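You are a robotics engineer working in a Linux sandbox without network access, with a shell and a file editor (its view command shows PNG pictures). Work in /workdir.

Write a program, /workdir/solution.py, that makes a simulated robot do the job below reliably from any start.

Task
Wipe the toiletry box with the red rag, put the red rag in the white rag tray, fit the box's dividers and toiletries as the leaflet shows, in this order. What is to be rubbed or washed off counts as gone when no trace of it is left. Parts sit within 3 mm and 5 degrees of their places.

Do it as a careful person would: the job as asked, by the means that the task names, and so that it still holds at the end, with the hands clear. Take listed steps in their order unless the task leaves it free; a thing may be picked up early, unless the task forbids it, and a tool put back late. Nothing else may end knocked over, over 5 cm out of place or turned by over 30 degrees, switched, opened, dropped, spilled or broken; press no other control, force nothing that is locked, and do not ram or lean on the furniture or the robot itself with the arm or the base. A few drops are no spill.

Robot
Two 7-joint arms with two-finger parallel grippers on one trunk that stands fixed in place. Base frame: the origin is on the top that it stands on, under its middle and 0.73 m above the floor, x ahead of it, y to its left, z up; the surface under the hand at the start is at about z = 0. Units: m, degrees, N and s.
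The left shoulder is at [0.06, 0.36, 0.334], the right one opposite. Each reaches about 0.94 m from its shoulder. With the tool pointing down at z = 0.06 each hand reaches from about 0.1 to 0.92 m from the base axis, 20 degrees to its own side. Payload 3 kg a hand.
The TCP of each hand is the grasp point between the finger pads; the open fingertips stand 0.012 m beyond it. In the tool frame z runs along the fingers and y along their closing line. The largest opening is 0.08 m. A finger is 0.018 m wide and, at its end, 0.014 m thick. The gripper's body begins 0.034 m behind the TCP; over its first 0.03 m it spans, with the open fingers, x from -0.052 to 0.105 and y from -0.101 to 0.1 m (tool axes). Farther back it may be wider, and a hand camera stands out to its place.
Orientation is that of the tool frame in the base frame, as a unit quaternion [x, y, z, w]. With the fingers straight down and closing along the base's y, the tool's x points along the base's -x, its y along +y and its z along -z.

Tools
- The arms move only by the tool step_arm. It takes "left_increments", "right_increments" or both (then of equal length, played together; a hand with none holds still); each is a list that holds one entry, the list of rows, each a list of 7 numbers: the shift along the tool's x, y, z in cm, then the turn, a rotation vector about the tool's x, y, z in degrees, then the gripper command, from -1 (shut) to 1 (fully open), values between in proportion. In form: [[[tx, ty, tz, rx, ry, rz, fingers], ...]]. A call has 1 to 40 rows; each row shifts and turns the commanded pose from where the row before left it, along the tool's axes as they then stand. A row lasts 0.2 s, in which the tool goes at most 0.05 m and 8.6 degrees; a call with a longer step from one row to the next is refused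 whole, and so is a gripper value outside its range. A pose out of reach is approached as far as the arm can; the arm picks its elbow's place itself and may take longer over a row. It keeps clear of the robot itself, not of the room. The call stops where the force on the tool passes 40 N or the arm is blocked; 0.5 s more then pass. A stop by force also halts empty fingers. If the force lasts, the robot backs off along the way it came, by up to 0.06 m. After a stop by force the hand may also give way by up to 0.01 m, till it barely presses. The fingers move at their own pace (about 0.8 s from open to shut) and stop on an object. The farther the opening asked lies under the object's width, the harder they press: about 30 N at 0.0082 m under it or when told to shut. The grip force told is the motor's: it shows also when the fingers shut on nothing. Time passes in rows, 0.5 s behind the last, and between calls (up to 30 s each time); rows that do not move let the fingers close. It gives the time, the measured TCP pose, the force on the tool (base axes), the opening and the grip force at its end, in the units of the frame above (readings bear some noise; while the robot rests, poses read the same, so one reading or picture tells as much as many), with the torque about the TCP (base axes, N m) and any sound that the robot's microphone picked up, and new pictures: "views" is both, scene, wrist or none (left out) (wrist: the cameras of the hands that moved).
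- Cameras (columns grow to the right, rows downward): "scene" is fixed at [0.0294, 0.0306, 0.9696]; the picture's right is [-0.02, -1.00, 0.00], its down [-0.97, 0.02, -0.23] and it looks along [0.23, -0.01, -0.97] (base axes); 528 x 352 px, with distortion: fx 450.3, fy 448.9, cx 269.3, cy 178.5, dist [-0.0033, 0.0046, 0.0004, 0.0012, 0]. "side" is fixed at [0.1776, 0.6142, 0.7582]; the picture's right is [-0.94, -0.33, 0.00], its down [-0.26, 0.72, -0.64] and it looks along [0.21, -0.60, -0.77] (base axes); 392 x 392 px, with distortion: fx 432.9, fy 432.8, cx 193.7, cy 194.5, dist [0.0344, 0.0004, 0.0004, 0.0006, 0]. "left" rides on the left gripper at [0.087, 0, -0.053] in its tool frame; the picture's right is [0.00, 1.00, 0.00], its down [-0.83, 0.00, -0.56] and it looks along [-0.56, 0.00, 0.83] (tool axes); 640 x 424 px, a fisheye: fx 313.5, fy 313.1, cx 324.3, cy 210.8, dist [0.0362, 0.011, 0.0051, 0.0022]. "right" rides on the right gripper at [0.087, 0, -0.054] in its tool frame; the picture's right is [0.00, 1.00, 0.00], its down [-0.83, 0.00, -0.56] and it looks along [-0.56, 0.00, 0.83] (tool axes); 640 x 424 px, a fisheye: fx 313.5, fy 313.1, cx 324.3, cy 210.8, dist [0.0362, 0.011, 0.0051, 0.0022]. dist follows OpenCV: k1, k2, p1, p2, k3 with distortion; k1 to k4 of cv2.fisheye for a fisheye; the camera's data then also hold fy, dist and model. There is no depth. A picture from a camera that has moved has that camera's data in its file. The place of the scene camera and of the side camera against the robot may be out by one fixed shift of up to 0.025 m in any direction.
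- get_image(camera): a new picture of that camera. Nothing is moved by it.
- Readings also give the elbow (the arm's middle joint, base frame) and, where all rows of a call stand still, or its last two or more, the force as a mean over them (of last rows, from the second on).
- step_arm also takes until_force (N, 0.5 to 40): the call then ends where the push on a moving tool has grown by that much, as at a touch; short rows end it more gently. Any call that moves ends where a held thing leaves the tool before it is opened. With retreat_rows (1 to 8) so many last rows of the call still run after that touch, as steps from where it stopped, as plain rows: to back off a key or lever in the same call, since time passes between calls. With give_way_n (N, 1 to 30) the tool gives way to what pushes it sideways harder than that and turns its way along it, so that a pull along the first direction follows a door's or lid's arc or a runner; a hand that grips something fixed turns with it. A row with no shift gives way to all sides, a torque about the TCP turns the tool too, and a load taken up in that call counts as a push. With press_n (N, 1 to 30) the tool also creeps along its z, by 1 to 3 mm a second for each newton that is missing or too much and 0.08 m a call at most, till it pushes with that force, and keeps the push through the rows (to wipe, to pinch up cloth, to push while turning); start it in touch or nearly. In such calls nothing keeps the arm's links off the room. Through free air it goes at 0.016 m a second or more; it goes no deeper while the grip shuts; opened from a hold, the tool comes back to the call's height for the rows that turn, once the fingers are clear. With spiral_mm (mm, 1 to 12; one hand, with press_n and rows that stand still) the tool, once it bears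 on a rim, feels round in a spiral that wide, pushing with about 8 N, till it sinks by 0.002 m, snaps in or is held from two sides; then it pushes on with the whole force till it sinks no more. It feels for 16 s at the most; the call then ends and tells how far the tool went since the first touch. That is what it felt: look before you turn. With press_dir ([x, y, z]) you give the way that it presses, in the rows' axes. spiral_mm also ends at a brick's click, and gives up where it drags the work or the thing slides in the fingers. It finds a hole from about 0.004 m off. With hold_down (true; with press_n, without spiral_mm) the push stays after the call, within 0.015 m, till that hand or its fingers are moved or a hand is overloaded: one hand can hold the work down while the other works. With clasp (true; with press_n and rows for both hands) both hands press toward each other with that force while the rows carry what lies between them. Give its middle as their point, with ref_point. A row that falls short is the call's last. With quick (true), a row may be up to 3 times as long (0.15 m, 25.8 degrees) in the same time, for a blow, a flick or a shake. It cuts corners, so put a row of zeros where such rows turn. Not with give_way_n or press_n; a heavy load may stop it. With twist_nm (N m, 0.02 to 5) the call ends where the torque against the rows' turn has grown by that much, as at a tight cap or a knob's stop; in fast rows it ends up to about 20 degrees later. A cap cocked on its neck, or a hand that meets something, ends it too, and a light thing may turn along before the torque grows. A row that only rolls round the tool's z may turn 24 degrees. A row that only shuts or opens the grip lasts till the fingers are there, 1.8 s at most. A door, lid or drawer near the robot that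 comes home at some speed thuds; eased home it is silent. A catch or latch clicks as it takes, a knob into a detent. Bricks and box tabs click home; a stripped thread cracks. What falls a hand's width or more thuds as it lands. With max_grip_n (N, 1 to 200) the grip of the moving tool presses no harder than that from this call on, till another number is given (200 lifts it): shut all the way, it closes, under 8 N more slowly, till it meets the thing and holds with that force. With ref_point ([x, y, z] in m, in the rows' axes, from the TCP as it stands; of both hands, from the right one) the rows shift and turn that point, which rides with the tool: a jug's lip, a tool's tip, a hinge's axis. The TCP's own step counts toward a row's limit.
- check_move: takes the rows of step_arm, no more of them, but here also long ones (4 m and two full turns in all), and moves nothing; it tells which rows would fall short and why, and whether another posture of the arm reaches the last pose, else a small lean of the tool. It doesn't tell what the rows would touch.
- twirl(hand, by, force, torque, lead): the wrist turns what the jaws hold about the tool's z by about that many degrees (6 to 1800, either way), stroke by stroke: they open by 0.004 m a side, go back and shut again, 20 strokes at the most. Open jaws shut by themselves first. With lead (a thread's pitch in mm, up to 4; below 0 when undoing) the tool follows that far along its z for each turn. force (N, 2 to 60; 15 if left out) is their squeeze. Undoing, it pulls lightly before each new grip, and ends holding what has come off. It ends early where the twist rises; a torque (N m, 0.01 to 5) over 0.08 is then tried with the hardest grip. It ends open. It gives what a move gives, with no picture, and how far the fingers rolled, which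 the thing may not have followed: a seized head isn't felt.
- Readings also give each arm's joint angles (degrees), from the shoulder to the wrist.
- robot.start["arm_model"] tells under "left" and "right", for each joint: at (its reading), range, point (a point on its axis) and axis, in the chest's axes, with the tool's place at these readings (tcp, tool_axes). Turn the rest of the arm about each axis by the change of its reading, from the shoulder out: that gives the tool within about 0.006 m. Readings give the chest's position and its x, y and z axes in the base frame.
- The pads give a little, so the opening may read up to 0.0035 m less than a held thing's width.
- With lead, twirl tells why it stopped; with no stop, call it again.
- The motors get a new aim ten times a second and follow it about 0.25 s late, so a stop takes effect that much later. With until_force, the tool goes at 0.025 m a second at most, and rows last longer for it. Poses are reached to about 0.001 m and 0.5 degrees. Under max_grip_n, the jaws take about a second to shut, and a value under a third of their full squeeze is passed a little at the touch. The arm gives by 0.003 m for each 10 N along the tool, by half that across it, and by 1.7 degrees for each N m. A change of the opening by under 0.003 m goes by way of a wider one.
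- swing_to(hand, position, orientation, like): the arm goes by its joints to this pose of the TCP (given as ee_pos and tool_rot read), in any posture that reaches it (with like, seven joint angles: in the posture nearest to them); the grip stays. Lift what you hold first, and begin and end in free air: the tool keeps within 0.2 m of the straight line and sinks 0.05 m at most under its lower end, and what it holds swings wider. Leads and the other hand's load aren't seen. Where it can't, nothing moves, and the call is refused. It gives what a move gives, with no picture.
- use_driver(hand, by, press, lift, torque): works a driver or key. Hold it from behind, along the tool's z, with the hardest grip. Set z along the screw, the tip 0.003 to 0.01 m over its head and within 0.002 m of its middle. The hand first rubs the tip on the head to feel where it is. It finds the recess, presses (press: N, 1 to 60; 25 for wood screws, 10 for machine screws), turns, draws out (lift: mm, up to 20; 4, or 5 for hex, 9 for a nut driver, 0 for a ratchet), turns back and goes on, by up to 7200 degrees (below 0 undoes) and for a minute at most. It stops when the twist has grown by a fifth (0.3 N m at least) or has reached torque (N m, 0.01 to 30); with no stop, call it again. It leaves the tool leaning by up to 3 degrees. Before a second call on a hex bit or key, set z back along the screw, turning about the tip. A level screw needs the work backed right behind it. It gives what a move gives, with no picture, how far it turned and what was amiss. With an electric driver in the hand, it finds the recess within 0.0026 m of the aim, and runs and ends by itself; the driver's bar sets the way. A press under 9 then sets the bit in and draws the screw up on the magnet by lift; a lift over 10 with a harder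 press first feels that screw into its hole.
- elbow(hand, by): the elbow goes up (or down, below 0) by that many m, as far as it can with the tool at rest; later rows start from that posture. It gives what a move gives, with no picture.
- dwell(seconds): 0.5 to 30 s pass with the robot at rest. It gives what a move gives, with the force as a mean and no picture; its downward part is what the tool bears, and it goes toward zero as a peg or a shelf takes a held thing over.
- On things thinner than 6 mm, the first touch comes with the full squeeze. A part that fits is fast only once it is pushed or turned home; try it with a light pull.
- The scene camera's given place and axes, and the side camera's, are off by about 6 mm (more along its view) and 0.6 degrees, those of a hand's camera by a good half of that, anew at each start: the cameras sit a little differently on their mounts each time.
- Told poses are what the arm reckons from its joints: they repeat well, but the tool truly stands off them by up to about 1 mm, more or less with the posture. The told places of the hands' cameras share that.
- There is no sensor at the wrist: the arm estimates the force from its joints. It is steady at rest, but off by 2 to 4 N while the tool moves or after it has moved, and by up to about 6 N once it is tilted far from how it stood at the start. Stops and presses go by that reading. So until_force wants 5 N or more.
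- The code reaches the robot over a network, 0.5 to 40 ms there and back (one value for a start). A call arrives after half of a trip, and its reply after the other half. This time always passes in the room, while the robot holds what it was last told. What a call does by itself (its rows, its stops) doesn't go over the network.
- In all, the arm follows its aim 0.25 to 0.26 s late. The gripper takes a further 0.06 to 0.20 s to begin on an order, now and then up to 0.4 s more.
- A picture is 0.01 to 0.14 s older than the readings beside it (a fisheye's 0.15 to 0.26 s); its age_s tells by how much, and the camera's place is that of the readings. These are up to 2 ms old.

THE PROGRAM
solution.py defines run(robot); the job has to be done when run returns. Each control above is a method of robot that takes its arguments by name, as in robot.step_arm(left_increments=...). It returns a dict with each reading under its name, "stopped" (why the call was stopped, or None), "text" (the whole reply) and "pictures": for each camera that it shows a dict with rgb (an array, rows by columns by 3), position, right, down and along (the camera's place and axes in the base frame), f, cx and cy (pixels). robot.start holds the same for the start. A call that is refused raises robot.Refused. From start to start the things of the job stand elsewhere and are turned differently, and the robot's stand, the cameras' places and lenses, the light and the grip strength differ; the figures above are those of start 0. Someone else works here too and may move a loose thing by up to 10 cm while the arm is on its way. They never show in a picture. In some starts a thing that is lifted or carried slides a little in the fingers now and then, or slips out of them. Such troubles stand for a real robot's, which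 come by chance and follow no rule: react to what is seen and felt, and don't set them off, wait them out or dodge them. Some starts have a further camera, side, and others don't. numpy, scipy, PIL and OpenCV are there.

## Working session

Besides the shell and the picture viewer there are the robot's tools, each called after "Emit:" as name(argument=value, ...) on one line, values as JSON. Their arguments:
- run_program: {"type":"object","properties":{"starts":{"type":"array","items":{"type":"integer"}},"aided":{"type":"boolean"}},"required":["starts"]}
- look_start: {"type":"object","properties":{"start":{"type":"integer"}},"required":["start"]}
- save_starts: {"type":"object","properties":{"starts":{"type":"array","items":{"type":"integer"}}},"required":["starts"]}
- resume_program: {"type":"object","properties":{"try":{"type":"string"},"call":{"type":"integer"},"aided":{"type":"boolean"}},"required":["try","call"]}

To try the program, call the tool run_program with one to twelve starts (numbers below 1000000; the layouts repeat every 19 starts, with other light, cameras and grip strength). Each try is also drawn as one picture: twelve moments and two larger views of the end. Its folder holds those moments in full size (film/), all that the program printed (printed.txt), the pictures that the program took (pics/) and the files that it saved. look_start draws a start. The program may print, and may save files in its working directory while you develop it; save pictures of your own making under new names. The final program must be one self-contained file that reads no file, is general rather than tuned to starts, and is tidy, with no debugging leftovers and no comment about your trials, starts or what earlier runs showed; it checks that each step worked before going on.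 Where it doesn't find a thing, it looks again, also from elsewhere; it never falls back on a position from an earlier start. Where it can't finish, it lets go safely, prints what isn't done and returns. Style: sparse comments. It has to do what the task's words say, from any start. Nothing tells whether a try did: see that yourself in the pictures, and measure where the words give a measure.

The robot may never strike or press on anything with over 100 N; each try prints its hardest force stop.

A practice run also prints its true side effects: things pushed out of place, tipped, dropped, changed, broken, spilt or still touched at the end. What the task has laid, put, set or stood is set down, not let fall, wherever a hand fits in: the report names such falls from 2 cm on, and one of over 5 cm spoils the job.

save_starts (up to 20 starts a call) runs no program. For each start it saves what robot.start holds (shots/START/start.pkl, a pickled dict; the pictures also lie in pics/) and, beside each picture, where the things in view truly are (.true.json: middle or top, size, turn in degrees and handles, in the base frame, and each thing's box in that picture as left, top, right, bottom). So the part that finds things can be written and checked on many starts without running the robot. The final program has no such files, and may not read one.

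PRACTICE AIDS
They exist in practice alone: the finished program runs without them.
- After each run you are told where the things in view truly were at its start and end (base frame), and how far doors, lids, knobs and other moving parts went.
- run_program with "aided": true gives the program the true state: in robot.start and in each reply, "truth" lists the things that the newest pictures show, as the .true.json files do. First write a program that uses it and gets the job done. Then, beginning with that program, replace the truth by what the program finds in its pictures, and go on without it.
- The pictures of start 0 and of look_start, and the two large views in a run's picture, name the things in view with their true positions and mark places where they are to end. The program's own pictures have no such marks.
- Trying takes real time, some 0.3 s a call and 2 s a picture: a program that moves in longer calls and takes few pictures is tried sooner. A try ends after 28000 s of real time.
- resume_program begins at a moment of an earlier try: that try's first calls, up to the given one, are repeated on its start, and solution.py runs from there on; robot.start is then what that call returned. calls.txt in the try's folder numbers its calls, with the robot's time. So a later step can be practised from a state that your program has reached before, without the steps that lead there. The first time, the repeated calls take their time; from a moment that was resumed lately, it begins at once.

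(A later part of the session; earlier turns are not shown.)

View /workdir/v/m.png

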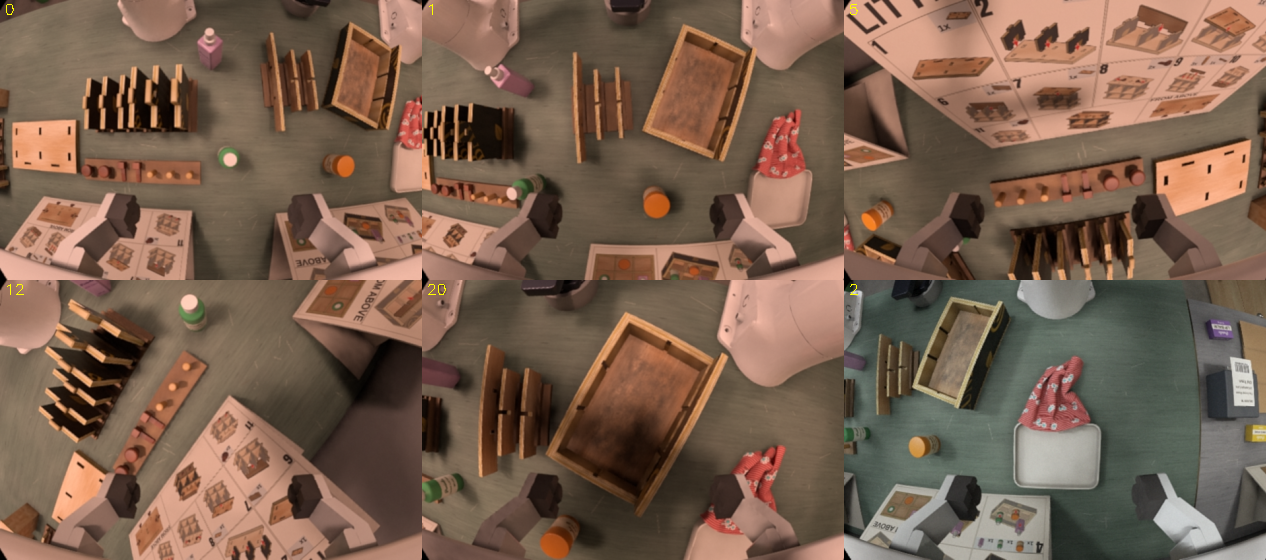

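```bash
cd /workdir && ls && wc -l src/*.py && cat src/d_shot.py
```

```text
cases.py
data.py
dbg.py
dust.py
e1.py
e2.py
e3.py
e4.py
ex1_body.py
ex2_body.py
ex3_body.py
ex4_body.py
ex5_body.py
ex6_body.py
ex7_body.py
exp_a.py
exp_a2.py
exp_a3.py
exp_b.py
exp_c.py
exp_collect.py
exp_dbg.py
exp_div.py
exp_e.py
exp_f.py
exp_g.py
exp_h.py
exp_post.py
explib.py
falls.py
fitgeo.py
floor.py
held.py
mont.py
off.py
off2.py
off3.py
pics
prep.py
rep.py
replay.py
runs
shots
showlog.py
solution.py
src
src_020
src_021
src_022
src_023
src_025
src_028
src_029
src_032
src_034
src_035
start0
sub.py
t1.py
t10.py
t11.py
t12.py
t13.py
t14.py
t15.py
t16.py
t17.py
t18.py
t19.py
t2.py
t20.py
t21.py
t22.py
t23.py
t24.py
t25.py
t26.py
t27.py
t28.py
t29.py
t3.py
t30.py
t31.py
t32.py
t33.py
t34.py
t35.py
t36.py
t37.py
t38.py
t39.py
t4.py
t40.py
t41.py
t42.py
t43.py
t44.py
t45.py
t46.py
t47.py
t48.py
t49.py
t5.py
t50.py
t51.py
t52.py
t53.py
t54.py
t55.py
t56.py
t6.py
t7.py
t8.py
t9.py
t_sol.py
test_vis.py
tune.py
v
vis0.py
vis1.py
    85 src/a_head.py
   143 src/b_arm.py
    87 src/c_space.py
   131 src/d_shot.py
   450 src/e_things.py
   302 src/f_find.py
   226 src/g_scene.py
   196 src/h_hands.py
   113 src/i_watch.py
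   149 src/j_wipe.py
   309 src/k_move.py
   182 src/l_fit.py
   125 src/m_rescue.py
    65 src/n_run.py
  2563 total

def ramp(value, low, high):
    return np.clip((value - low) / (high - low), 0, 1)


# Mixes of red, green and blue in which a thing stands out bright; 'any' is for edges of either sense.
CHANNELS = {'grey': [0.45, 0.4, 0.15], 'any': [0.4, 0.35, 0.25], 'white': [0.2, 0, 0.8], 'orange': [1, 0, -1],
            'green': [-1, 2, -1], 'pink': [0.8, -2, 1.2]}

# From 0 to 1, given log(red / green), log(blue / green) and the brightness against the table's.
LIKENESS = {
    'table': lambda r, b, v: (abs(r + b + 0.19) < 0.09) & (abs(r - b + 0.02) < 0.13) & (v > 0.25),
    'plywood': lambda r, b, v: ramp(v, 0.75, 1.4) * ramp(r - b, 0.12, 0.22) * ramp(r - b, 0.6, 0.45),
    'shaded plywood': lambda r, b, v: ramp(v, 0.5, 0.9) * ramp(r - b, 0.12, 0.22) * ramp(r - b, 0.6, 0.45),
    'veneer': lambda r, b, v: ramp(v, 0.8, 1.3) * ramp(r - b, 0.15, 0.28) * ramp(r - b, 0.72, 0.62),
    'shaded veneer': lambda r, b, v: ramp(v, 0.45, 0.85) * ramp(r - b, 0.15, 0.28) * ramp(r - b, 0.72, 0.62),
    'white': lambda r, b, v: ramp(v, 0.7, 1.2) * ramp(np.hypot(r, b), 0.12, 0.07),
    'orange': lambda r, b, v: ramp(r - b, 0.38, 0.6) * ramp(b, -0.1, -0.2) * ramp(v, 0.3, 0.5),
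    'green': lambda r, b, v: ramp(r + b, -0.3, -0.5) * ramp(r, -0.1, -0.2),
    'pink': lambda r, b, v: ramp(b, 0.03, 0.08) * ramp(r, 0.03, 0.08) * ramp(r - b, 0.3, 0.2),
    'red': lambda r, b, v: ramp(r, 0.07, 0.12) * ramp(abs(b + 0.035) - 0.1 * r, 0.065, 0.035) * ramp(v, 0.25, 0.4),
}


class Shot:
    """A hand camera's picture, white-balanced on the table."""

    def __init__(self, picture, arm):
        self.arm, self.pose, self.channels = arm, arm.pose, {}
        self.lens = picture['dist']
        self.focal = np.array([picture['f'], picture['fy']])
        self.centre = np.array([picture['cx'], picture['cy']])
        # Reckoned from the TCP, so that what is seen agrees with where the fingers go.
        self.told_origin = arm.position + arm.rotation @ CAMERA
        frame = np.array([picture['right'], picture['down'], picture['along']]).T
        self.told_frame = Rotation.from_matrix(frame).as_matrix()
        self.place()
        self.tcp, self.tool = arm.position, arm.rotation
        self.size = np.array(picture['rgb'].shape[1::-1])
        self.open = self.unblocked(arm.width)
        self.balance(picture['rgb'].astype(np.float32))

    def place(self, nudge=np.zeros(6)):
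        mount = self.arm.mount
        self.origin = self.told_origin + self.told_frame @ mount[:3] + nudge[:3]
        self.frame = (Rotation.from_rotvec(nudge[3:]).as_matrix() @ self.told_frame
                      @ Rotation.from_rotvec(mount[3:]).as_matrix())

    def bend(self, angle):
        k, a2 = self.lens, angle * angle
        return 1 + a2 * (k[0] + a2 * (k[1] + a2 * (k[2] + a2 * k[3])))

    def project(self, points):
        local = (points - self.origin) @ self.frame
        radius = np.hypot(local[..., 0], local[..., 1]) + 1e-12
        angle = np.arctan2(radius, local[..., 2])
        return local[..., :2] * (angle * self.bend(angle) / radius)[..., None] * self.focal + self.centre

    def rays(self, pixels):
        flat = (pixels - self.centre) / self.focal
        angle = radius = np.linalg.norm(flat, axis=-1, keepdims=True) + 1e-12
        for _ in range(8):
            angle = radius / self.bend(angle)
        return np.concatenate([flat / radius * np.sin(angle), np.cos(angle)], -1) @ self.frame.T

    def on_level(self, pixels, height):
        rays = self.rays(pixels)
        return self.origin + rays * ((height - self.origin[2]) / np.minimum(rays[..., 2], -1e-3))[..., None]

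    def pick(self, image, pixels, mode=cv2.INTER_LINEAR):
        flat = np.clip(pixels.reshape(-1, 2), -99, 2000).astype(np.float32)
        padded = np.vstack([flat, np.zeros((-len(flat) % 1024, 2), np.float32)]).reshape(-1, 1024, 2)
        values = cv2.remap(np.asarray(image, np.float32), padded, None, mode)
        return values.reshape(-1, *image.shape[2:])[:len(flat)].reshape(*pixels.shape[:-1], *image.shape[2:])

    def sample(self, image, points):
        return self.pick(image, self.project(points))

    def sees(self, points):
        return self.sample(self.open, points) > 0.99

    def outline(self, points, grow=0):
        mask = np.zeros(self.size[::-1], np.uint8)
        hull = cv2.convexHull(np.int32(np.clip(self.project(points), -3000, 3000)))
        cv2.fillConvexPoly(mask, hull, 1)
        if grow:
            cv2.polylines(mask, [hull], True, 1, 2 * grow)
        return mask > 0

    def without(self, things):
        """The same picture with these things blanked out."""
        shot = copy(self)
        for thing in things:
            for block in thing.blocks:
                shot.open = shot.open & ~self.outline(thing.world(list(product(*zip(*block)))), 3)
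        return shot

    def unblocked(self, width):
        free = np.zeros(self.size[::-1], bool)
        free[3:-3, 3:-3] = True
        fingers = finger_points(width)
        for side in (fingers[fingers[:, 1] > 0], fingers[fingers[:, 1] < 0]):
            for part in (side[side[:, 2] > -0.015], side[side[:, 2] < -0.007]):
                free &= ~self.outline(self.tcp + part @ self.tool.T, 7)
        columns, rows = np.meshgrid(np.arange(self.size[0]), np.arange(self.size[1]))
        u, v = (columns - self.centre[0]) / self.focal[0], (rows - self.centre[1]) / self.focal[1]
        return free & (v < 0.6 - 0.17 * u * u) & (np.hypot(u, v) < 1.14)

    def balance(self, rgb):
        smooth = cv2.GaussianBlur(rgb, (0, 0), 1.2) + 4
        pixels = np.stack(np.meshgrid(np.arange(0, self.size[0], 4), np.arange(0, self.size[1], 4)), -1).reshape(-1, 2)
        ground = self.on_level(pixels, 0)
        colours = smooth[pixels[:, 1], pixels[:, 0]]
        tint = np.log(colours[:, ::2] / colours[:, 1:2])
        table = (self.open[pixels[:, 1], pixels[:, 0]] & (abs(ground[:, 0] - 0.25) < 0.3) & (abs(ground[:, 1]) < 0.6)
                 & (tint.sum(1) < -0.11) & (tint.min(1) > -0.3) & (tint.max(1) < 0.05) & (colours[:, 1] > 35))
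        if table.sum() > 200:
            self.arm.table_colour = np.median(colours[table], 0)
        gain = np.float32([90, 100, 92] / self.arm.table_colour)
        self.rgb, smooth = rgb * gain, smooth * gain
        self.light = smooth[..., 1] / 100
        self.red, self.blue = np.log(smooth[..., 0] / smooth[..., 1]), np.log(smooth[..., 2] / smooth[..., 1])

    def channel(self, name):
        if name not in self.channels:
            self.channels[name] = cv2.GaussianBlur(self.rgb @ np.float32(CHANNELS[name]), (0, 0), 0.6)
        return self.channels[name]

    def likeness(self, name):
        return np.float32(LIKENESS[name](self.red, self.blue, self.light))
```

```bash
cd /workdir && cat src/a_head.py src/b_arm.py && cat replay.py && cat exp_dbg.py
```

```text
"""Wipe the toiletry box, put the rag in its tray, then fit the dividers and the toiletries.

Lengths are in metres and angles in degrees. A hand pose is (x, y, z, yaw, pitch, roll):
at zero angles the fingers point down and the hand camera is on the robot's side.
"""
from collections import namedtuple
from contextlib import suppress
from copy import copy
from functools import cached_property, lru_cache, partial
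from itertools import combinations, islice, product

import cv2
import numpy as np
from scipy import ndimage
from scipy.spatial import ConvexHull
from scipy.spatial.transform import Rotation

X, Y, Z = np.eye(3)
CAMERA = np.array([0.0866, 0.0, -0.0535])
CAMERA_PITCH = 34.0
OWN_FRAME = np.zeros(3), np.eye(3)


class Failure(Exception):
    pass


def wrap(angle, period=360.0):
    return (angle + period / 2) % period - period / 2


def unit(v):
    return v / np.maximum(np.linalg.norm(v, axis=-1, keepdims=True), 1e-12)


def about(axis, angle):
    a, cross = np.radians(angle)[..., None, None], np.cross(np.eye(3), axis)
    return np.eye(3) + np.sin(a) * cross + (1 - np.cos(a)) * (cross @ cross)


def turn(yaw):
    return about(Z, yaw)


def heading(v):
    return np.degrees(np.arctan2(v[..., 1], v[..., 0]))


def axes(pose):
    return turn(pose[..., 3]) @ about(Y, pose[..., 4]) @ about(X, pose[..., 5]) * [-1, 1, -1]


def pose_at(point, yaw, pitch=0.0, roll=0.0):
    return np.array([*point, yaw, pitch, roll], float)


def pose_from(point, rotation):
    yaw = heading(-rotation[..., 0])
    rest = turn(-yaw) @ rotation
    angles = np.stack([yaw, heading(rest[..., ::2, 0] * [-1, 1]), heading(rest[..., 1, 1:])], -1)
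    return np.concatenate([point, angles], -1)


def shifted(pose, by):
    return np.concatenate([pose[..., :3] + by, pose[..., 3:]], -1)


def backed(pose, by):
    return shifted(pose, -by * axes(pose)[..., 2])


def moved(poses, before, after):
    """The poses that keep to a thing as it goes from one position and rotation to another."""
    change = after[1] @ before[1].T
    return pose_from(after[0] + (poses[..., :3] - before[0]) @ change.T, change @ axes(poses))


def between(way, step, angle):
    """Poses along the waypoints, the first one left out."""
    poses = []
    for a, b in zip(way, way[1:]):
        n = max(1, np.linalg.norm(b[:3] - a[:3]) / step, np.linalg.norm(b[3:] - a[3:]) / angle)
        poses += list(np.linspace(a, b, int(np.ceil(n)) + 1)[1:])
    return np.array(poses)


class Arm:
    def __init__(self, robot, side):
        self.robot, self.side, self.state = robot, side, robot.start
        self.model = {k: np.array(v, float) for k, v in robot.start['arm_model'][side].items()}
        self.chest = np.array(robot.start['chest position'])
        self.shoulder = self.model['point'][0] + self.chest
        self.sign = 1 if side == 'left' else -1
        self.opening, self.load, self.refused = 0.08, None, []
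        self.mount = np.zeros(6)
        self.table_colour = np.array([90.0, 100, 92])
        self.angles = np.zeros(3)
        self.resync()

    def read(self, name):
        return np.array(self.state[f'{self.side}_{name}'], float)

    @property
    def position(self):
        return self.read('ee_pos')

    @property
    def rotation(self):
        return Rotation.from_quat(self.read('tool_rot')).as_matrix()

    @property
    def width(self):
        return float(self.read('gripper_width'))

    @property
    def pose(self):
        return np.concatenate([self.position, self.angles])

    @property
    def twist(self):
        """How far the elbow has swung from its upright plane."""
        return abs(self.read('joint angles')[2])

    @property
    def downward(self):
        return (-Z @ self.rotation).tolist()

    def resync(self):
        self.angles = self.angles + wrap(pose_from(self.position, self.rotation)[3:] - self.angles)

    def azimuth(self, points):
        return heading(np.asarray(points)[..., :2] - self.shoulder[:2])

    def unwound(self, poses):
        """The same poses with the yaw counted within the wrist's range."""
        poses = np.array(poses, float)
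        middle = self.azimuth(poses) - 45 * self.sign
        poses[..., 3] = middle + wrap(poses[..., 3] - middle)
        return poses

    def joints(self, poses):
        """Joint angles with the elbow up, and their least distance from a limit."""
        poses, m = np.atleast_2d(poses), self.model
        goal, want = poses[:, :3] - self.chest, axes(poses)
        azimuth = self.azimuth(poses[:, :3] - 0.2 * want[:, :, 2])
        q = np.tile([0.0, 0, 0, 135, 0, 55, 0], (len(poses), 1))
        q[:, 0], q[:, 6] = -self.sign * azimuth, self.sign * (poses[:, 3] - azimuth)
        free = [0, 1, 3, 4, 5, 6]
        for _ in range(18):
            rot, shift, lines = np.tile(np.eye(3), (len(q), 1, 1)), np.zeros((len(q), 3)), []
            for axis, point, angle in zip(unit(m['axis']), m['point'], (q - m['at']).T):
                lines.append((rot @ axis, rot @ point + shift))
                rot = rot @ Rotation.from_rotvec(np.radians(angle)[:, None] * axis).as_matrix()
                shift = lines[-1][1] - rot @ point
            tcp = rot @ m['tcp'] + shift
            twist = Rotation.from_matrix(want @ (rot @ m['tool_axes'].T).transpose(0, 2, 1)).as_rotvec()
            error = np.hstack([goal - tcp, 0.3 * twist])
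            jac = np.stack([np.hstack([np.cross(a, tcp - p), 0.3 * a]) for a, p in lines], -1)[:, :, free]
            normal = jac.transpose(0, 2, 1) @ jac + 2e-4 * np.eye(6)
            change = np.degrees(np.linalg.solve(normal, jac.transpose(0, 2, 1) @ error[..., None])[..., 0])
            q[:, free] += change / np.maximum(1, abs(change).max(1, keepdims=True) / 25)
        low, high = m['range'].T + [[10, 0, 0, 35, 50, 36, 10], [-10, 0, 0, 0, -50, 0, -10]]
        forearm = np.linspace(lines[3][1], lines[5][1], 8)
        from_post = np.linalg.norm(forearm[..., :2] + [0.018, 0], axis=-1).min(0)
        links = np.concatenate([forearm, np.linspace(lines[6][1], tcp, 3)[:2]])
        from_other = np.linalg.norm(links[..., :2] - self.shoulder[:2] * [1, -1], axis=-1).min(0)
        margin = np.minimum.reduce([np.minimum(q - low, high - q).min(1), (from_post - 0.105) * 300,
                                    np.interp(from_other, [0, 0.135, 0.17, 0.25], [-30, 0, 1, 20])])
        return q, np.where(np.linalg.norm(error, axis=1) < 0.003, margin, -90)

    def was_refused(self, poses):
        return (abs(poses[:, None] - np.reshape(self.refused, (-1, 6))) < [0.02, 0.02, 0.1, 20, 7, 7]).all(2).any(1)

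    def rows(self, poses):
        p, rot, rows = self.position, self.rotation, []
        for pose, new in zip(poses, axes(poses)):
            twist = Rotation.from_matrix(rot.T @ new).as_rotvec(degrees=True)
            rows.append([*(100 * rot.T @ (pose[:3] - p)), *twist, self.opening / 0.04 - 1])
            p, rot = pose[:3], new
        return np.array(rows).tolist()

    def can_follow(self, way):
        poses = between([self.pose, *way], 0.12, 30.0)
        try:
            reply = self.robot.check_move(**{f'{self.side}_increments': [self.rows(poses)]})
        except self.robot.Refused:
            return False
        return f'{self.side} hand would fall short' not in reply['text']

    def play(self, rows, **options):
        for i in range(0, len(rows), 40):
            self.state = self.robot.step_arm(**{f'{self.side}_increments': [rows[i:i + 40]]}, **options)
            if self.state['stopped']:
                break
        return self.state['stopped']

    def rest(self, count, **options):
        return self.play([[0, 0, 0, 0, 0, 0, self.opening / 0.04 - 1]] * count, **options)

    def move(self, *way, step=0.04, rest=0, **options):
        """Goes through the poses and returns why it stopped early, if it did."""
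        poses = between([self.pose, *way], step, 7.0)
        stopped = self.play(self.rows(np.vstack([poses] + [poses[-1:]] * rest)), **options)
        self.angles = poses[-1, 3:].copy()
        if np.degrees(Rotation.from_matrix(self.rotation.T @ axes(poses[-1])).magnitude()) > 1.4:
            self.resync()
            self.angles = self.unwound(self.pose)[3:] if stopped else self.angles
        return stopped

    def settle(self, pose, within=0.0006):
        for _ in range(3):
            twist = np.degrees(Rotation.from_matrix(self.rotation.T @ axes(pose)).magnitude())
            if np.linalg.norm(self.position - pose[:3]) < within and twist < 500 * within:
                break
            self.move(pose, step=0.01)

    def set_fingers(self, opening):
        self.opening = float(np.clip(opening, 0, 0.08))
        self.rest(2)

    def lift_elbow(self):
        try:
            self.state = self.robot.swing_to(hand=self.side, position=self.position.tolist(),
                                             orientation=self.read('tool_rot').tolist(),
                                             like=self.joints(self.pose)[0][0].tolist())
        except self.robot.Refused:
            pass

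# scene from a run's first pictures
from off import *
from t2 import tru
import glob
def load(run): return pickle.load(open(f'runs/{run}/log.pkl','rb'))
def shot_of(w,e):
    a=w.left if e['side']=='left' else w.right
    a.state=dict(a.state); a.state[a.side+'_ee_pos']=e['pos']; a.state[a.side+'_tool_rot']=Rotation.from_matrix(e['rot']).as_quat(); a.state[a.side+'_gripper_width']=e['width']
    a.angles=e['pose'][3:].copy(); a.mount=e['mount'].copy(); return Shot(e['pic'],a)
def stock(run,n=7):
    log=load(run); w=Watch(FR(0)); sc=w.scene; use=[shot_of(w,e) for e in log[:n]]
    for x in use: sc.clutter.carve(x)
    sc.box.put(*candidates(sc.box,use[:3],True,count=1)[0][1:]); calibrate(sc.box,use[:7])
    ok=[sc.locate(t,use[:7]) for t in (sc.box,sc.tray,sc.rag,sc.long,*sc.shorts,*sc.toiletries)]
    return w,log,ok

import pickle, time, traceback, builtins
np.set_printoptions(suppress=True,linewidth=200,precision=2)
LOG=[]; TXT=[]
def say(*a):
    TXT.append(' '.join(str(x) for x in a))
def print(*a):
    say('PRINT',*a); builtins.print(*a)
def snap(self,arm):
    import sys
    r=self.robot.get_image(camera=arm.side); pic=r['pictures'][arm.side]
    f=sys._getframe(1); tag=f.f_code.co_name+'<'+f.f_back.f_code.co_name
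    sc=self.scene
    LOG.append(dict(name=len(LOG),tag=tag,side=arm.side,pic=pic,truth=r.get('truth'),pose=arm.pose,pos=arm.position,rot=arm.rotation,width=arm.width,mount=arm.mount.copy(),clock=arm.state['clock'],
        load=arm.load.name if arm.load else None,belief={t.name:(t.position.copy(),t.rotation.copy()) for t in sc.solids()}))
    say('t%.0f'%arm.state['clock'],'snap',len(LOG)-1,tag,arm.side,np.round(arm.pose[:3]*1e3,1),np.round(arm.pose[3:],1),'w%.1f'%(arm.width*1e3),
        'HELD '+arm.load.name+' '+cmp(arm.load) if isinstance(arm.load,Thing) else '')
    shot=Shot(pic,arm); self.scene.clutter.carve(shot); return shot
Hands.snap=snap
_play=Arm.play
def play(self,rows,**o):
    s=_play(self,rows,**o)
    snd=[l[:120] for l in self.state['text'].split('\n') if 'sound' in l or 'heard' in l or 'microph' in l]
    if s or o or snd: say('t%.0f'%self.state['clock'],'  play',self.side,len(rows),{k:v for k,v in o.items() if k!='press_dir'},np.round(self.position*1e3,1),'F',self.read('force'),'w%.1f'%(self.width*1e3),(s or '')[:90],*snd)
    return s
Arm.play=play
def can_follow(self,way):
    poses = between([self.pose, *way], 0.12, 30.0)
    try: reply = self.robot.check_move(**{f'{self.side}_increments': [self.rows(poses)]})
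    except self.robot.Refused as e:
        say('   check refused',e); return False
    if f'{self.side} hand would fall short' in reply['text']:
        say('   check',self.side,self.pose.round(2),way[-1].round(2),reply['text'][:260]); return False
    return True
Arm.can_follow=can_follow
def tr(name,near=None):
    c=[t for t in LOG[-1]['truth'] or [] if t['name'] in name and 'centre' in t]
    if near is not None: c.sort(key=lambda t:np.linalg.norm(np.array(t['centre'])-near))
    return c[0] if c else None
def cen(t): return t.world(Z*t.blocks[-1][1][2]/2 if not isinstance(t,Box) else Z*.04)
def cmp(t):
    o=tr(t.name,t.position)
    if o is None: return '-'
    return 'err %s yaw %.1f tilt %s/%.0f'%(np.round((cen(t)-o['centre'])*1e3,1),wrap(t.yaw-o['yaw'],t.symmetry if not t.is_round else 1e-9),o.get('tilt'),np.degrees(np.arccos(min(1,t.rotation[2,2]))))
def logged(cls,name,after=None):
    f=getattr(cls,name)
    def g(self,*a,**k):
        r=f(self,*a,**k); say('    ',name,*[getattr(x,'name','') for x in a],'->',r if isinstance(r,(bool,float,np.bool_,np.floating)) else '',after(self,*a) if after else ''); return r
    setattr(cls,name,g)
logged(Scene,'confirm',lambda s,t,*a:cmp(t)); logged(Scene,'locate',lambda s,t,*a:cmp(t) if isinstance(t,Thing) and t.position is not None and t is not s.tray else '')
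logged(Wiping,'dust_left'); logged(Wiping,'is_stowed'); logged(Fitting,'push_home'); logged(Fitting,'slide_down'); logged(Mover,'put_away'); logged(Mover,'set_aside'); logged(Watch,'look_around')
logged(Scene,'locate_fallen',lambda s,t,*a:cmp(t)+' at %s'%(t.world(t.middle)*1e3).round()); logged(Rescue,'take_over'); logged(Rescue,'lay_out'); logged(Watch,'examine'); logged(Mover,'nudge'); logged(Hands,'park',lambda s,a:'%s %s'%(a.side,a.read('joint angles')))
_grasp=Mover.grasp
def grasp(self,part,hold):
    say('     grasp',part.name,hold.arm.side,(hold.pose[:3]*1e3).round(),hold.pose[3:].round(),'grip',(hold.grip.pose[:3]*1e3).round(),hold.grip.pose[3:].round(),'w',hold.grip.width)
    try: return _grasp(self,part,hold)
    finally: say('     width %.1f'%(hold.arm.width*1e3),'F',hold.arm.read('force'))
Mover.grasp=grasp
logged(Seat,'update',lambda s,shot:cmp(s.part)+' off %s'%((s.part.local(shot.tcp)-s.tcp)*1e3).round(1))
def off_place(self,arm,p):
    o=tr(p.name); b=tr('toiletry box'); pos=self.scene.box.local(p.position)-self.places[p][0]
    return 'seen off %s e%.2f'%((pos*1e3).round(1),self.error(p))+(' true off %s yaw %.1f'%(((np.array(o['centre'])-b['centre'])@turn(b['yaw'])-self.places[p][0])[:2]*1e3,wrap(o['yaw']-b['yaw'],90)) if o and b else '')
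logged(Fitting,'inspect',off_place)
_fit=Fitting.fit
def fit_(self,part):
    say('=====',part.name); return _fit(self,part)
Fitting.fit=fit_
_run=run
def run(robot):
    try: _run(robot)
    except Exception as e:
        say(traceback.format_exc()); builtins.print(repr(e))
    builtins.print('clock %.0f, %d pictures'%(max(e['clock'] for e in LOG),len(LOG)))
    pickle.dump(LOG,open('log.pkl','wb')); open('trace.txt','w').write('\n'.join(TXT)+'\n')
```

```bash
cd /workdir && cat src/f_find.py src/i_watch.py
```

```text
class Grid:
    def __init__(self, low, high, pitch):
        self.pitch = pitch
        lines = [np.arange(a, b, pitch) for a, b in zip(low, high)]
        self.points = np.stack([*np.meshgrid(*lines, indexing='ij'), np.zeros([len(v) for v in lines])], -1)

    def view(self, shots, likeness, heights):
        """The mean likeness of one level plane or several, over the pictures that show each spot."""
        total, count = 0, 0.05
        for shot in shots:
            pixels = shot.project(self.points + Z * np.array(heights)[..., None, None, None])
            seen = shot.pick(shot.open, pixels)
            total, count = total + seen * shot.pick(shot.likeness(likeness), pixels), count + seen
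        return np.float32(total / count)

    def kernel(self, points, yaw):
        cells = points[:, :2] @ turn(yaw)[:2, :2].T / self.pitch
        half = int(abs(cells).max()) + 2
        kernel = np.zeros((2 * half + 1, 2 * half + 1), np.float32)
        base = np.floor(cells).astype(int)
        for corner in ((0, 0), (0, 1), (1, 0), (1, 1)):
            np.add.at(kernel, tuple((base + corner + half).T), (1 - abs(cells - base - corner)).prod(1))
        return kernel / len(points)


TABLE = Grid([-0.04, -0.5], [0.66, 0.6], 0.003)


def candidates(thing, shots, allowed, count=8):
    """The best places for the thing's pattern, as (score, position, yaw)."""
    pattern = thing.pattern()
    views = {key: TABLE.view(shots, *key) for key in {layer[:2] for layer in pattern}}
    scores = np.array([sum(weight * cv2.filter2D(views[likeness, height], -1, TABLE.kernel(points, yaw))
                           for likeness, height, points, weight in pattern) for yaw in thing.yaws])
    best, found = np.where(allowed, scores.max(0), -1), []
    while len(found) < count and best.max() > thing.least_score:
        cell = np.unravel_index(best.argmax(), best.shape)
        point = TABLE.points[cell]
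        found.append((best[cell], point + Z * thing.foot, thing.yaws[scores[:, cell[0], cell[1]].argmax()]))
        best[np.linalg.norm(TABLE.points - point, axis=-1) < 0.025] = -1
    return found


def tumbles(thing, layers, shots, centre, reach, is_free, count=4):
    """The best places for layers of colour in any attitude, by a random search that narrows."""
    pitch, random = 0.004, np.random.default_rng(0)
    grid = Grid(centre[:2] - reach, centre[:2] + reach, pitch)
    heights = np.arange(0, 0.15, pitch)
    free = is_free(grid.points)
    volumes = {name: np.moveaxis(free * grid.view(shots, name, heights), 0, 2) for name in {one[0] for one in layers}}
    corner, rim = grid.points[0, 0], thing.surface[np.isin(thing.surface[:, 2], np.array(thing.blocks)[:, :, 2])]
    rim = rim[ConvexHull(rim).vertices] - thing.middle

    def best(middles, rotations, number):
        middles[:, 2] = np.maximum(middles[:, 2], -(rotations[:, 2] @ rim.T).min(1))
        score = -0.6 * (middles[:, 2] + (rotations[:, 2] @ rim.T).min(1))
        for name, points, weight in layers:
            cells = (middles[:, None] - corner + (points - thing.middle) @ rotations.transpose(0, 2, 1)) / pitch
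            flat = np.ravel_multi_index(np.moveaxis(np.int32(cells + 0.5), -1, 0), volumes[name].shape, 'clip')
            score += weight * volumes[name].flat[flat].mean(1)
        order = np.argsort(-score)
        # Only the best few of each neighbourhood go on.
        order = order[np.unique(np.int32(middles[order] / [0.012, 0.012, 0.02]), axis=0, return_index=True)[1]]
        order = order[np.argsort(-score[order])[:number]]
        return middles[order], rotations[order], score[order]

    def shaken(rotations, angles):
        twists = random.normal(size=(len(rotations), 3)) * angles
        return Rotation.from_rotvec(twists, degrees=True).as_matrix() @ rotations

    seeds = corner + pitch * np.argwhere(volumes[layers[0][0]] > 0.55)
    if not len(seeds):
        return []
    n = min(300000, 200 * len(seeds))
    rotations = shaken(np.tile(about(X, 90), (n, 1, 1)), random.choice([0, 0, 10, 25, 70], (n, 1)))
    rotations = turn(random.uniform(0, 360, n)) @ rotations
    middles = random.choice(seeds, n) - rotations @ (layers[0][1].mean(0) - thing.middle)
    middles, rotations, scores = best(middles, rotations, 120)
    for scale in (1, 1, 0.7, 0.5, 0.3, 0.2):
        sizes = np.tile(np.linspace(0, scale, 120), len(middles))[:, None]
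        middles = middles.repeat(120, 0) + random.normal(size=(len(sizes), 3)) * 0.008 * sizes
        middles, rotations, scores = best(middles, shaken(rotations.repeat(120, 0), 12 * sizes), 120)
    found = []
    for middle, rotation, score in zip(middles, rotations, scores):
        if score > 0.3 and all(np.linalg.norm(middle - other[1]) > 0.025 for other in found):
            found.append((score, middle, rotation))
    return found[:count]


def marked(thing, shots, others):
    """Above zero if the thing's marks show where they should, below zero if they are missing."""
    total = weights = 0.0
    for shot in shots:
        eye = thing.local(shot.origin)
        for bright, dark, channel, normal in thing.marks(eye):
            points = thing.world(np.vstack([bright, dark]))
            if shot.sees(points).all() and not any(other.hides(points, shot.origin).any() for other in others):
                a, b = (np.median(shot.sample(shot.channel(channel), thing.world(p))) for p in (bright, dark))
                weight = max(unit(eye - dark.mean(0)) @ normal, 0) ** 2
                total, weights = total + weight * np.clip((a - b) / max(a, b, 8) - 0.15, -0.3, 0.3), weights + weight
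    return total / (weights + 0.1)


def observe(thing, shot, reach, others, tumbled=False):
    """Finds the thing's edges within so many pixels of where they should be.

    Gives the model points, the pixels, the edge normals and the number of points that should show.
    """
    eye = thing.local(shot.origin)
    parts = [e for e in (thing.outline(eye) if tumbled else thing.edges(eye, reach < 3.5)) if len(e[0])]
    model, tangent, inward = (np.vstack([e[i] for e in parts]) for i in range(3))
    channels = np.concatenate([[e[3]] * len(e[0]) for e in parts])
    points = thing.world(model)
    pixels = shot.project(points)
    along = unit(shot.project(thing.world(model + 1e-4 * tangent)) - pixels)
    normal = along[:, ::-1] * [1, -1]
    normal *= np.sign(((shot.project(thing.world(model + 1e-4 * inward)) - pixels) * normal).sum(1))[:, None]
    shown = shot.sees(points)
    for other in [*others, *([thing] if isinstance(thing, Box) else [])]:
        shown &= ~other.hides(points, shot.origin)

    steps = np.arange(-reach - 1, reach + 1.01, 0.25)
    patch = (pixels[:, None, None] + normal[:, None, None] * steps[:, None, None]
             + along[:, None, None] * np.array([[-1.5], [0], [1.5]]))
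    profile = np.zeros(patch.shape[:2])
    for name in set(channels):
        profile[channels == name] = shot.pick(shot.channel(name), patch[channels == name], cv2.INTER_CUBIC).mean(-1)
    slope, steps, rows = profile[:, 4:] - profile[:, :-4], steps[2:-2], np.arange(len(model))
    slope = np.where((channels == 'any')[:, None], abs(slope), slope)
    k = (slope * np.exp(-0.5 * (steps / reach) ** 2))[:, 1:-1].argmax(1) + 1
    for _ in range(3):
        here = slope[rows, k]
        k = np.clip(k + (slope[rows, k + 1] > here) - (slope[rows, k - 1] > here), 1, len(steps) - 2)
    before, peak, after = slope[rows, k - 1], slope[rows, k], slope[rows, k + 1]
    offset = steps[k] + 0.25 * np.clip(0.5 * (before - after) / np.minimum(before - 2 * peak + after, -1e-6), -1, 1)
    good = shown & (peak > np.maximum(2.5, 0.05 * profile[rows, k + 2])) & (abs(offset) < reach)
    # Bright things look a little larger than they are.
    pixels = pixels + normal * (offset[:, None] + 0.2)
    return model[good], pixels[good], normal[good], np.where(shown, 1, 0.35 * tumbled).sum()


def misfit(thing, shot, seen):
    model, pixels, normal, _ = seen
    return ((shot.project(thing.world(model)) - pixels) * normal).sum(1)


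def descend(residuals, x, scale):
    """Robust Gauss-Newton steps; x has a prior of zero mean and unit spread."""
    base = residuals(x)
    jac = np.stack([(residuals(x + 1e-3 * e) - base) / 1e-3 for e in np.eye(len(x))], -1)
    step = np.zeros(len(x))
    for _ in range(6):
        weight = 1 / (1 + ((base + jac @ step) / scale) ** 2) / 0.6 ** 2
        step = -np.linalg.solve(jac.T * weight @ jac + np.eye(len(x)), jac.T * weight @ base + x)
    return x + step


def spread(x=0.0, y=0.0, z=0.0, roll=0.0, pitch=0.0, yaw=0.0):
    return np.array([x, y, z, *np.radians([roll, pitch, yaw])])


def fit(thing, shots, freedom, reaches, others=(), tumbled=False):
    """Moves the thing onto its edges. Gives the share of them that agree, and their number."""
    pivot, level = thing.middle * tumbled, turn(thing.yaw)
    centre, rotation, free = thing.world(pivot), thing.rotation, np.flatnonzero(freedom)

    def residuals(x):
        change = np.zeros(6)
        change[free] = x * freedom[free]
        thing.rotation = Rotation.from_rotvec(level @ change[3:]).as_matrix() @ rotation
        thing.position = centre + level @ change[:3] - thing.rotation @ pivot
        return np.concatenate([misfit(thing, shot, s) for shot, s in zip(shots, seen)])

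    x = np.zeros(len(free))
    for reach in reaches:
        seen = [observe(thing, shot, reach, others, tumbled) for shot in shots]
        x = descend(residuals, x, reach / 4)
        errors = residuals(x)
    agree = int((abs(errors) < 0.8).sum())
    return agree / max(1, sum(s[3] for s in seen)), agree


def slip_of(divider, shots):
    """How far a standing divider is off along itself, going by its ends."""
    shifts, score = np.arange(-0.035, 0.0355, 0.001), 0
    x = np.outer((-1, 1), divider.reach + np.arange(-0.0055, 0.006, 0.001)) + shifts[:, None, None]
    points = divider.world(x[..., None] * X + Z * divider.height)
    for shot in shots:
        wood = shot.sample(np.log(shot.light) + 2 * (shot.red - shot.blue), points)
        fall = wood[..., :6].mean(-1) - wood[..., 6:].mean(-1)
        score += (np.tanh(fall) * shot.sees(points).all(-1)).sum(1) / len(shots)
    return shifts[score.argmax()] * (score.max() > score[abs(shifts) < 0.0005].max() + 0.15)


def matches(box, shot):
    """The box's edges in a picture whose camera may be a centimetre or two off its told place."""
    box, position, yaw, found = copy(box), box.position, box.yaw, []
    for offset, rise in product((0 * X, *ring(0.008, 6), *ring(0.016, 8)), (0, 0.012, -0.012)):
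        box.put(position + offset + unit(shot.origin - position) * rise, yaw)
        share = fit(box, [shot], spread(0.01, 0.01, 0.01, 0.4, 0.4, 3), (8, 5, 4, 2.5, 1.5))[0]
        found.append((share, observe(box, shot, 1.5, ())))
        if share > 0.78:
            break
    return max(found, key=lambda one: one[0])[1]


def calibrate(box, shots):
    """Finds how the hand cameras sit on their mounts from several views of the box."""
    arms = list({shot.arm.side: shot.arm for shot in shots}.values())
    position, yaw = box.position.copy(), box.yaw
    mount, play = spread(0.003, 0.003, 0.005, 0.4, 0.4, 0.4), spread(0.0005, 0.0005, 0.0005, 0.08, 0.08, 0.08)

    def residuals(x):
        box.put(position + x[:3] * [0.02, 0.02, 0.0006], yaw + 5 * x[3])
        values = x[4:].reshape(-1, 6)
        for arm, value in zip(arms, values):
            arm.mount = value * mount
        for shot, value in zip(shots, values[len(arms):]):
            shot.place(value * play)
        return np.concatenate([misfit(box, shot, s) for shot, s in zip(shots, seen)])

    x = np.zeros(4 + 6 * (len(arms) + len(shots)))
    for shot in shots:
        shot.arm.mount = np.zeros(6)
        shot.place()
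    for reach in (20, 4, 10, 4, 2.5, 1.5, 1.5):
        seen = [matches(box, shot) if reach > 4 else observe(box, shot, reach, ()) for shot in shots]
        x = descend(residuals, x, reach / 4)
        residuals(x)
    return [(abs(misfit(box, shot, s)) < 0.8).sum() / max(s[3], 1) for shot, s in zip(shots, seen)]


def centre_camera(divider, shot):
    """Corrects the camera's mount by a divider that is known to lie midway between the fingers."""
    before = divider.place
    share = fit(divider, [shot], spread(y=0.003, z=0.0004, yaw=0.5), (14, 8, 4, 2.5, 1.5))[0]
    offset = (divider.position - before[0]) @ shot.tool[:, 1]
    divider.position, divider.rotation = before
    if share > 0.4 and abs(offset) < 0.0025:
        shot.arm.mount[0] -= 0.8 * offset
        shot.place()


DUSTY_FLOOR = Grid([-0.0755, -0.0375], [0.076, 0.038], 0.001).points + Z * Box.FLOOR


def speckle(box, shot):
    """The fine pattern on eight patches of the box's floor, without the wood's grain and the walls' shade."""
    light = np.log(shot.sample(shot.channel('any'), box.world(DUSTY_FLOOR)) + 4)
    fine = np.clip(ndimage.gaussian_filter(light, 0.7) - ndimage.gaussian_filter(light, (2.5, 0.7)), -0.03, 0.03)
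    patches = (fine * shot.sees(box.world(DUSTY_FLOOR))).reshape(4, 38, 2, 38)
    return patches - patches.mean(3, keepdims=True)


def grain(shot):
    """Stripes, outlines and cross edges, each freed of the lighting."""
    light, slopes = np.log(shot.channel('any') + 6), []
    for blur, order, window in (((1.5, 0.8), (0, 1), (4, 2.5)), ((1.2, 2.5), (1, 0), (12, 3))):
        slope = ndimage.gaussian_filter(light, blur, order=order)
        slopes.append(slope / (np.sqrt(ndimage.gaussian_filter(slope ** 2, window)) + 0.012))
    return np.dstack([slopes[0], abs(slopes[0]), abs(slopes[1])])


class Seat:
    """How a divider sat in the fingers when it was taken, and how its upper edge looked then."""
    DROPS = np.arange(-0.005, 0.0255, 0.001)
    PIVOTS = np.r_[-39:-12:3, -12:13, 15:40:3]

    def __init__(self, part, shot):
        self.part, self.shot, self.position, self.rotation = part, shot, part.position, part.rotation
        self.tcp, eye = part.local(shot.tcp), part.local(shot.origin)
        side = np.sign(eye[0] - self.tcp[0])
        x = eye[0] - side * np.tan(np.linspace(-0.3, 1.25, 120)) * (eye[2] - part.HEIGHT)
        grid = np.meshgrid(x[abs(x) < part.reach + 0.003], np.linspace(-0.0036, 0.0036, 25), [part.HEIGHT])
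        points = np.stack(grid, -1).reshape(-1, 3)
        self.points = points[shot.project(part.world(points))[:, 1] > 3] - self.tcp
        x, y = side * self.points[:, 0], abs(self.points[:, 1] + self.tcp[1])
        self.weights = np.stack([y < 0.0022, x > 0.014, y < 0.0018], -1)
        self.look = self.features(grain(shot), self.points)

    def features(self, image, points):
        values = self.shot.sample(image, self.position + (points + self.tcp) @ self.rotation.T)
        values = (values - (values * self.weights).sum(-2, keepdims=True) / self.weights.sum(0)) * self.weights
        return unit(values.reshape(*values.shape[:-2], -1))

    def update(self, shot):
        """Puts the divider where it now hangs, and tells whether it is still held well."""
        image, part = grain(shot), self.part

        def match(pivot, bend):
            points = self.points @ (turn(bend) @ about(Y, pivot)).T
            return self.features(image, points - Z * self.DROPS[:, None, None]) @ self.look

        scores = np.max([[match(pivot, bend) for pivot in self.PIVOTS] for bend in (-0.4, -0.2, 0, 0.2, 0.4)], 0)
        i, j = np.unravel_index(scores.argmax(), scores.shape)
        still = abs(self.DROPS) + abs(np.radians(self.PIVOTS))[:, None] * part.reach < 0.0026
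        pivot, drop = (self.PIVOTS[i], self.DROPS[j]) if scores.max() > scores[still].max() + 0.02 else (0, 0)
        rotation = shot.tool @ self.shot.tool.T @ self.rotation
        part.rotation = rotation @ about(Y, pivot)
        part.position = shot.tcp - rotation[:, 2] * drop - part.rotation @ self.tcp
        return scores.max() > 0.42 - 0.12 * part.slides and abs(pivot) < 4 and drop < 0.0065


class Watch(Hands):
    """Keeps the scene up to date."""

    def get_ready(self):
        for arm in self.arms:
            arm.move(at_height(arm.pose, 0.38))
        self.park(self.left)
        for attempt in range(4):
            shots = self.survey(attempt)
            for _, position, yaw in candidates(self.scene.box, shots, True, count=1):
                self.scene.box.put(position, yaw)
                if self.calibrate(shots):
                    return self.take_stock(shots)
        raise Failure('the toiletry box is not to be found')

    def survey(self, attempt=0):
        shots = []
        for arm, point in ((self.right, [0.36, -0.22, 0.45]), (self.right, [0.3, 0.02, 0.42]),
                           (self.left, [0.36, 0.36, 0.45])):
            away = [[0, 0, 0], [0.06, -0.08, -0.02], [0.03, 0.09, -0.02], [0.1, 0, 0]][attempt % 4]
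            self.go(arm, camera_at(np.add(point, away), 0, CAMERA_PITCH))
            shots.append(self.snap(arm))
        return shots

    def calibrate(self, shots):
        box, views = self.scene.box, []
        for arm in self.arms:
            for side in (-1, 1):
                yaw = arm.azimuth(box.position) + 65 * side * arm.sign
                views.append(self.look_at(arm, box.position, 0.27, yaw) or self.view(arm, box.position))
        shots += views
        for position, yaw in ((box.position, box.yaw), (box.position, box.yaw + 180)):
            box.put(position, yaw)
            agreement = calibrate(box, shots)[-4:]
            if min(agreement) > 0.6 and np.mean(agreement) > 0.72:
                self.scene.dust = np.mean([speckle(box, view) for view in views], 0)
                return True
        return False

    def take_stock(self, shots):
        scene = self.scene
        for thing in (scene.box, scene.tray, scene.rag, scene.long, *scene.shorts, *scene.toiletries):
            if not scene.locate(thing, shots):
                self.search(thing)

    def search(self, thing):
        scene, tried = self.scene, []
        may_fall = thing in scene.parts and thing.position is not None
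        if may_fall and self.examine(thing, thing.position):
            return
        for attempt in range(4):
            shots = self.survey(attempt)
            if not may_fall and scene.locate(thing, shots):
                return
            for position, rotation in scene.guesses(thing, shots, X * 0.33, 0.45) if may_fall else []:
                middle = position + rotation @ thing.middle
                if len(tried) < 2 * (attempt + 1) and all(np.linalg.norm(middle - point) > 0.08 for point in tried):
                    tried.append(middle)
                    if self.examine(thing, middle):
                        return
        raise Failure(f'the {thing.name} is not to be found')

    def examine(self, part, point, earlier=()):
        """Looks for a part near the point from three sides, be it standing or not. Minds what it may have hit."""
        scene, point = self.scene, point * [1, 1, 0]
        arm = self.handiest(point)
        yaw = arm.azimuth(point)
        shots = [self.view(arm, point + offset, yaw) for offset in ring(0.07, 3) @ turn(yaw + 180).T]
        scene.fitted.pop(part, None)
        part.position = None
        scene.locate(scene.box, shots, 0.15)
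        for other in scene.solids(part, scene.box, scene.tray):
            if sum(scene.in_view(other, shot) for shot in shots) > 1 and np.linalg.norm(other.position - point) < 0.2:
                seated = other in scene.fitted and isinstance(other, Divider)
                if not seated and not scene.confirm(other, shots, 0.5, 0.003):
                    scene.fitted.pop(other, None)
                    scene.locate_fallen(other, shots, other.position)
        part.put(point)
        if not scene.locate_fallen(part, [*shots, *earlier], point):
            return False
        middle = part.world(part.middle)
        return bool(earlier) or np.linalg.norm((middle - point)[:2]) < 0.11 or self.examine(part, middle, shots)

    def find_dropped(self):
        if self.dropped is self.scene.rag:
            self.find(self.handiest(self.dropped.position), self.dropped)
        elif self.dropped:
            self.dropped.put(self.dropped.position, self.dropped.yaw)
            self.search(self.dropped)
        self.dropped = None

    def find(self, arm, thing, yaw=None):
        """Looks where the thing was last seen, and farther if need be. Minds its neighbours too.

        Gives the picture, if the thing was found in it.
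        """
        scene = self.scene
        shots = [self.view(arm, thing.world(thing.middle) * [1, 1, 0] if thing in scene.parts else thing.position, yaw)]
        if not scene.locate(thing, shots, 0.15):
            return self.search(thing)
        for other in scene.solids(thing, scene.tray, *scene.fitted):
            if np.linalg.norm(other.position - thing.position) < 0.25 and scene.in_view(other, shots[0]):
                scene.locate(other, shots, 0.15)
        return shots[0]

    def look_around(self, thing):
        """Views from several sides show how far unknown things near it really reach."""
        arm = self.handiest(thing.position)
        outward = Y * np.sign(thing.position[1])
        for offset in (0.05 * outward + 0.13 * X, 0.04 * outward, 0.05 * outward - 0.08 * X):
            self.look_at(arm, thing.position + offset, 0.33)
```

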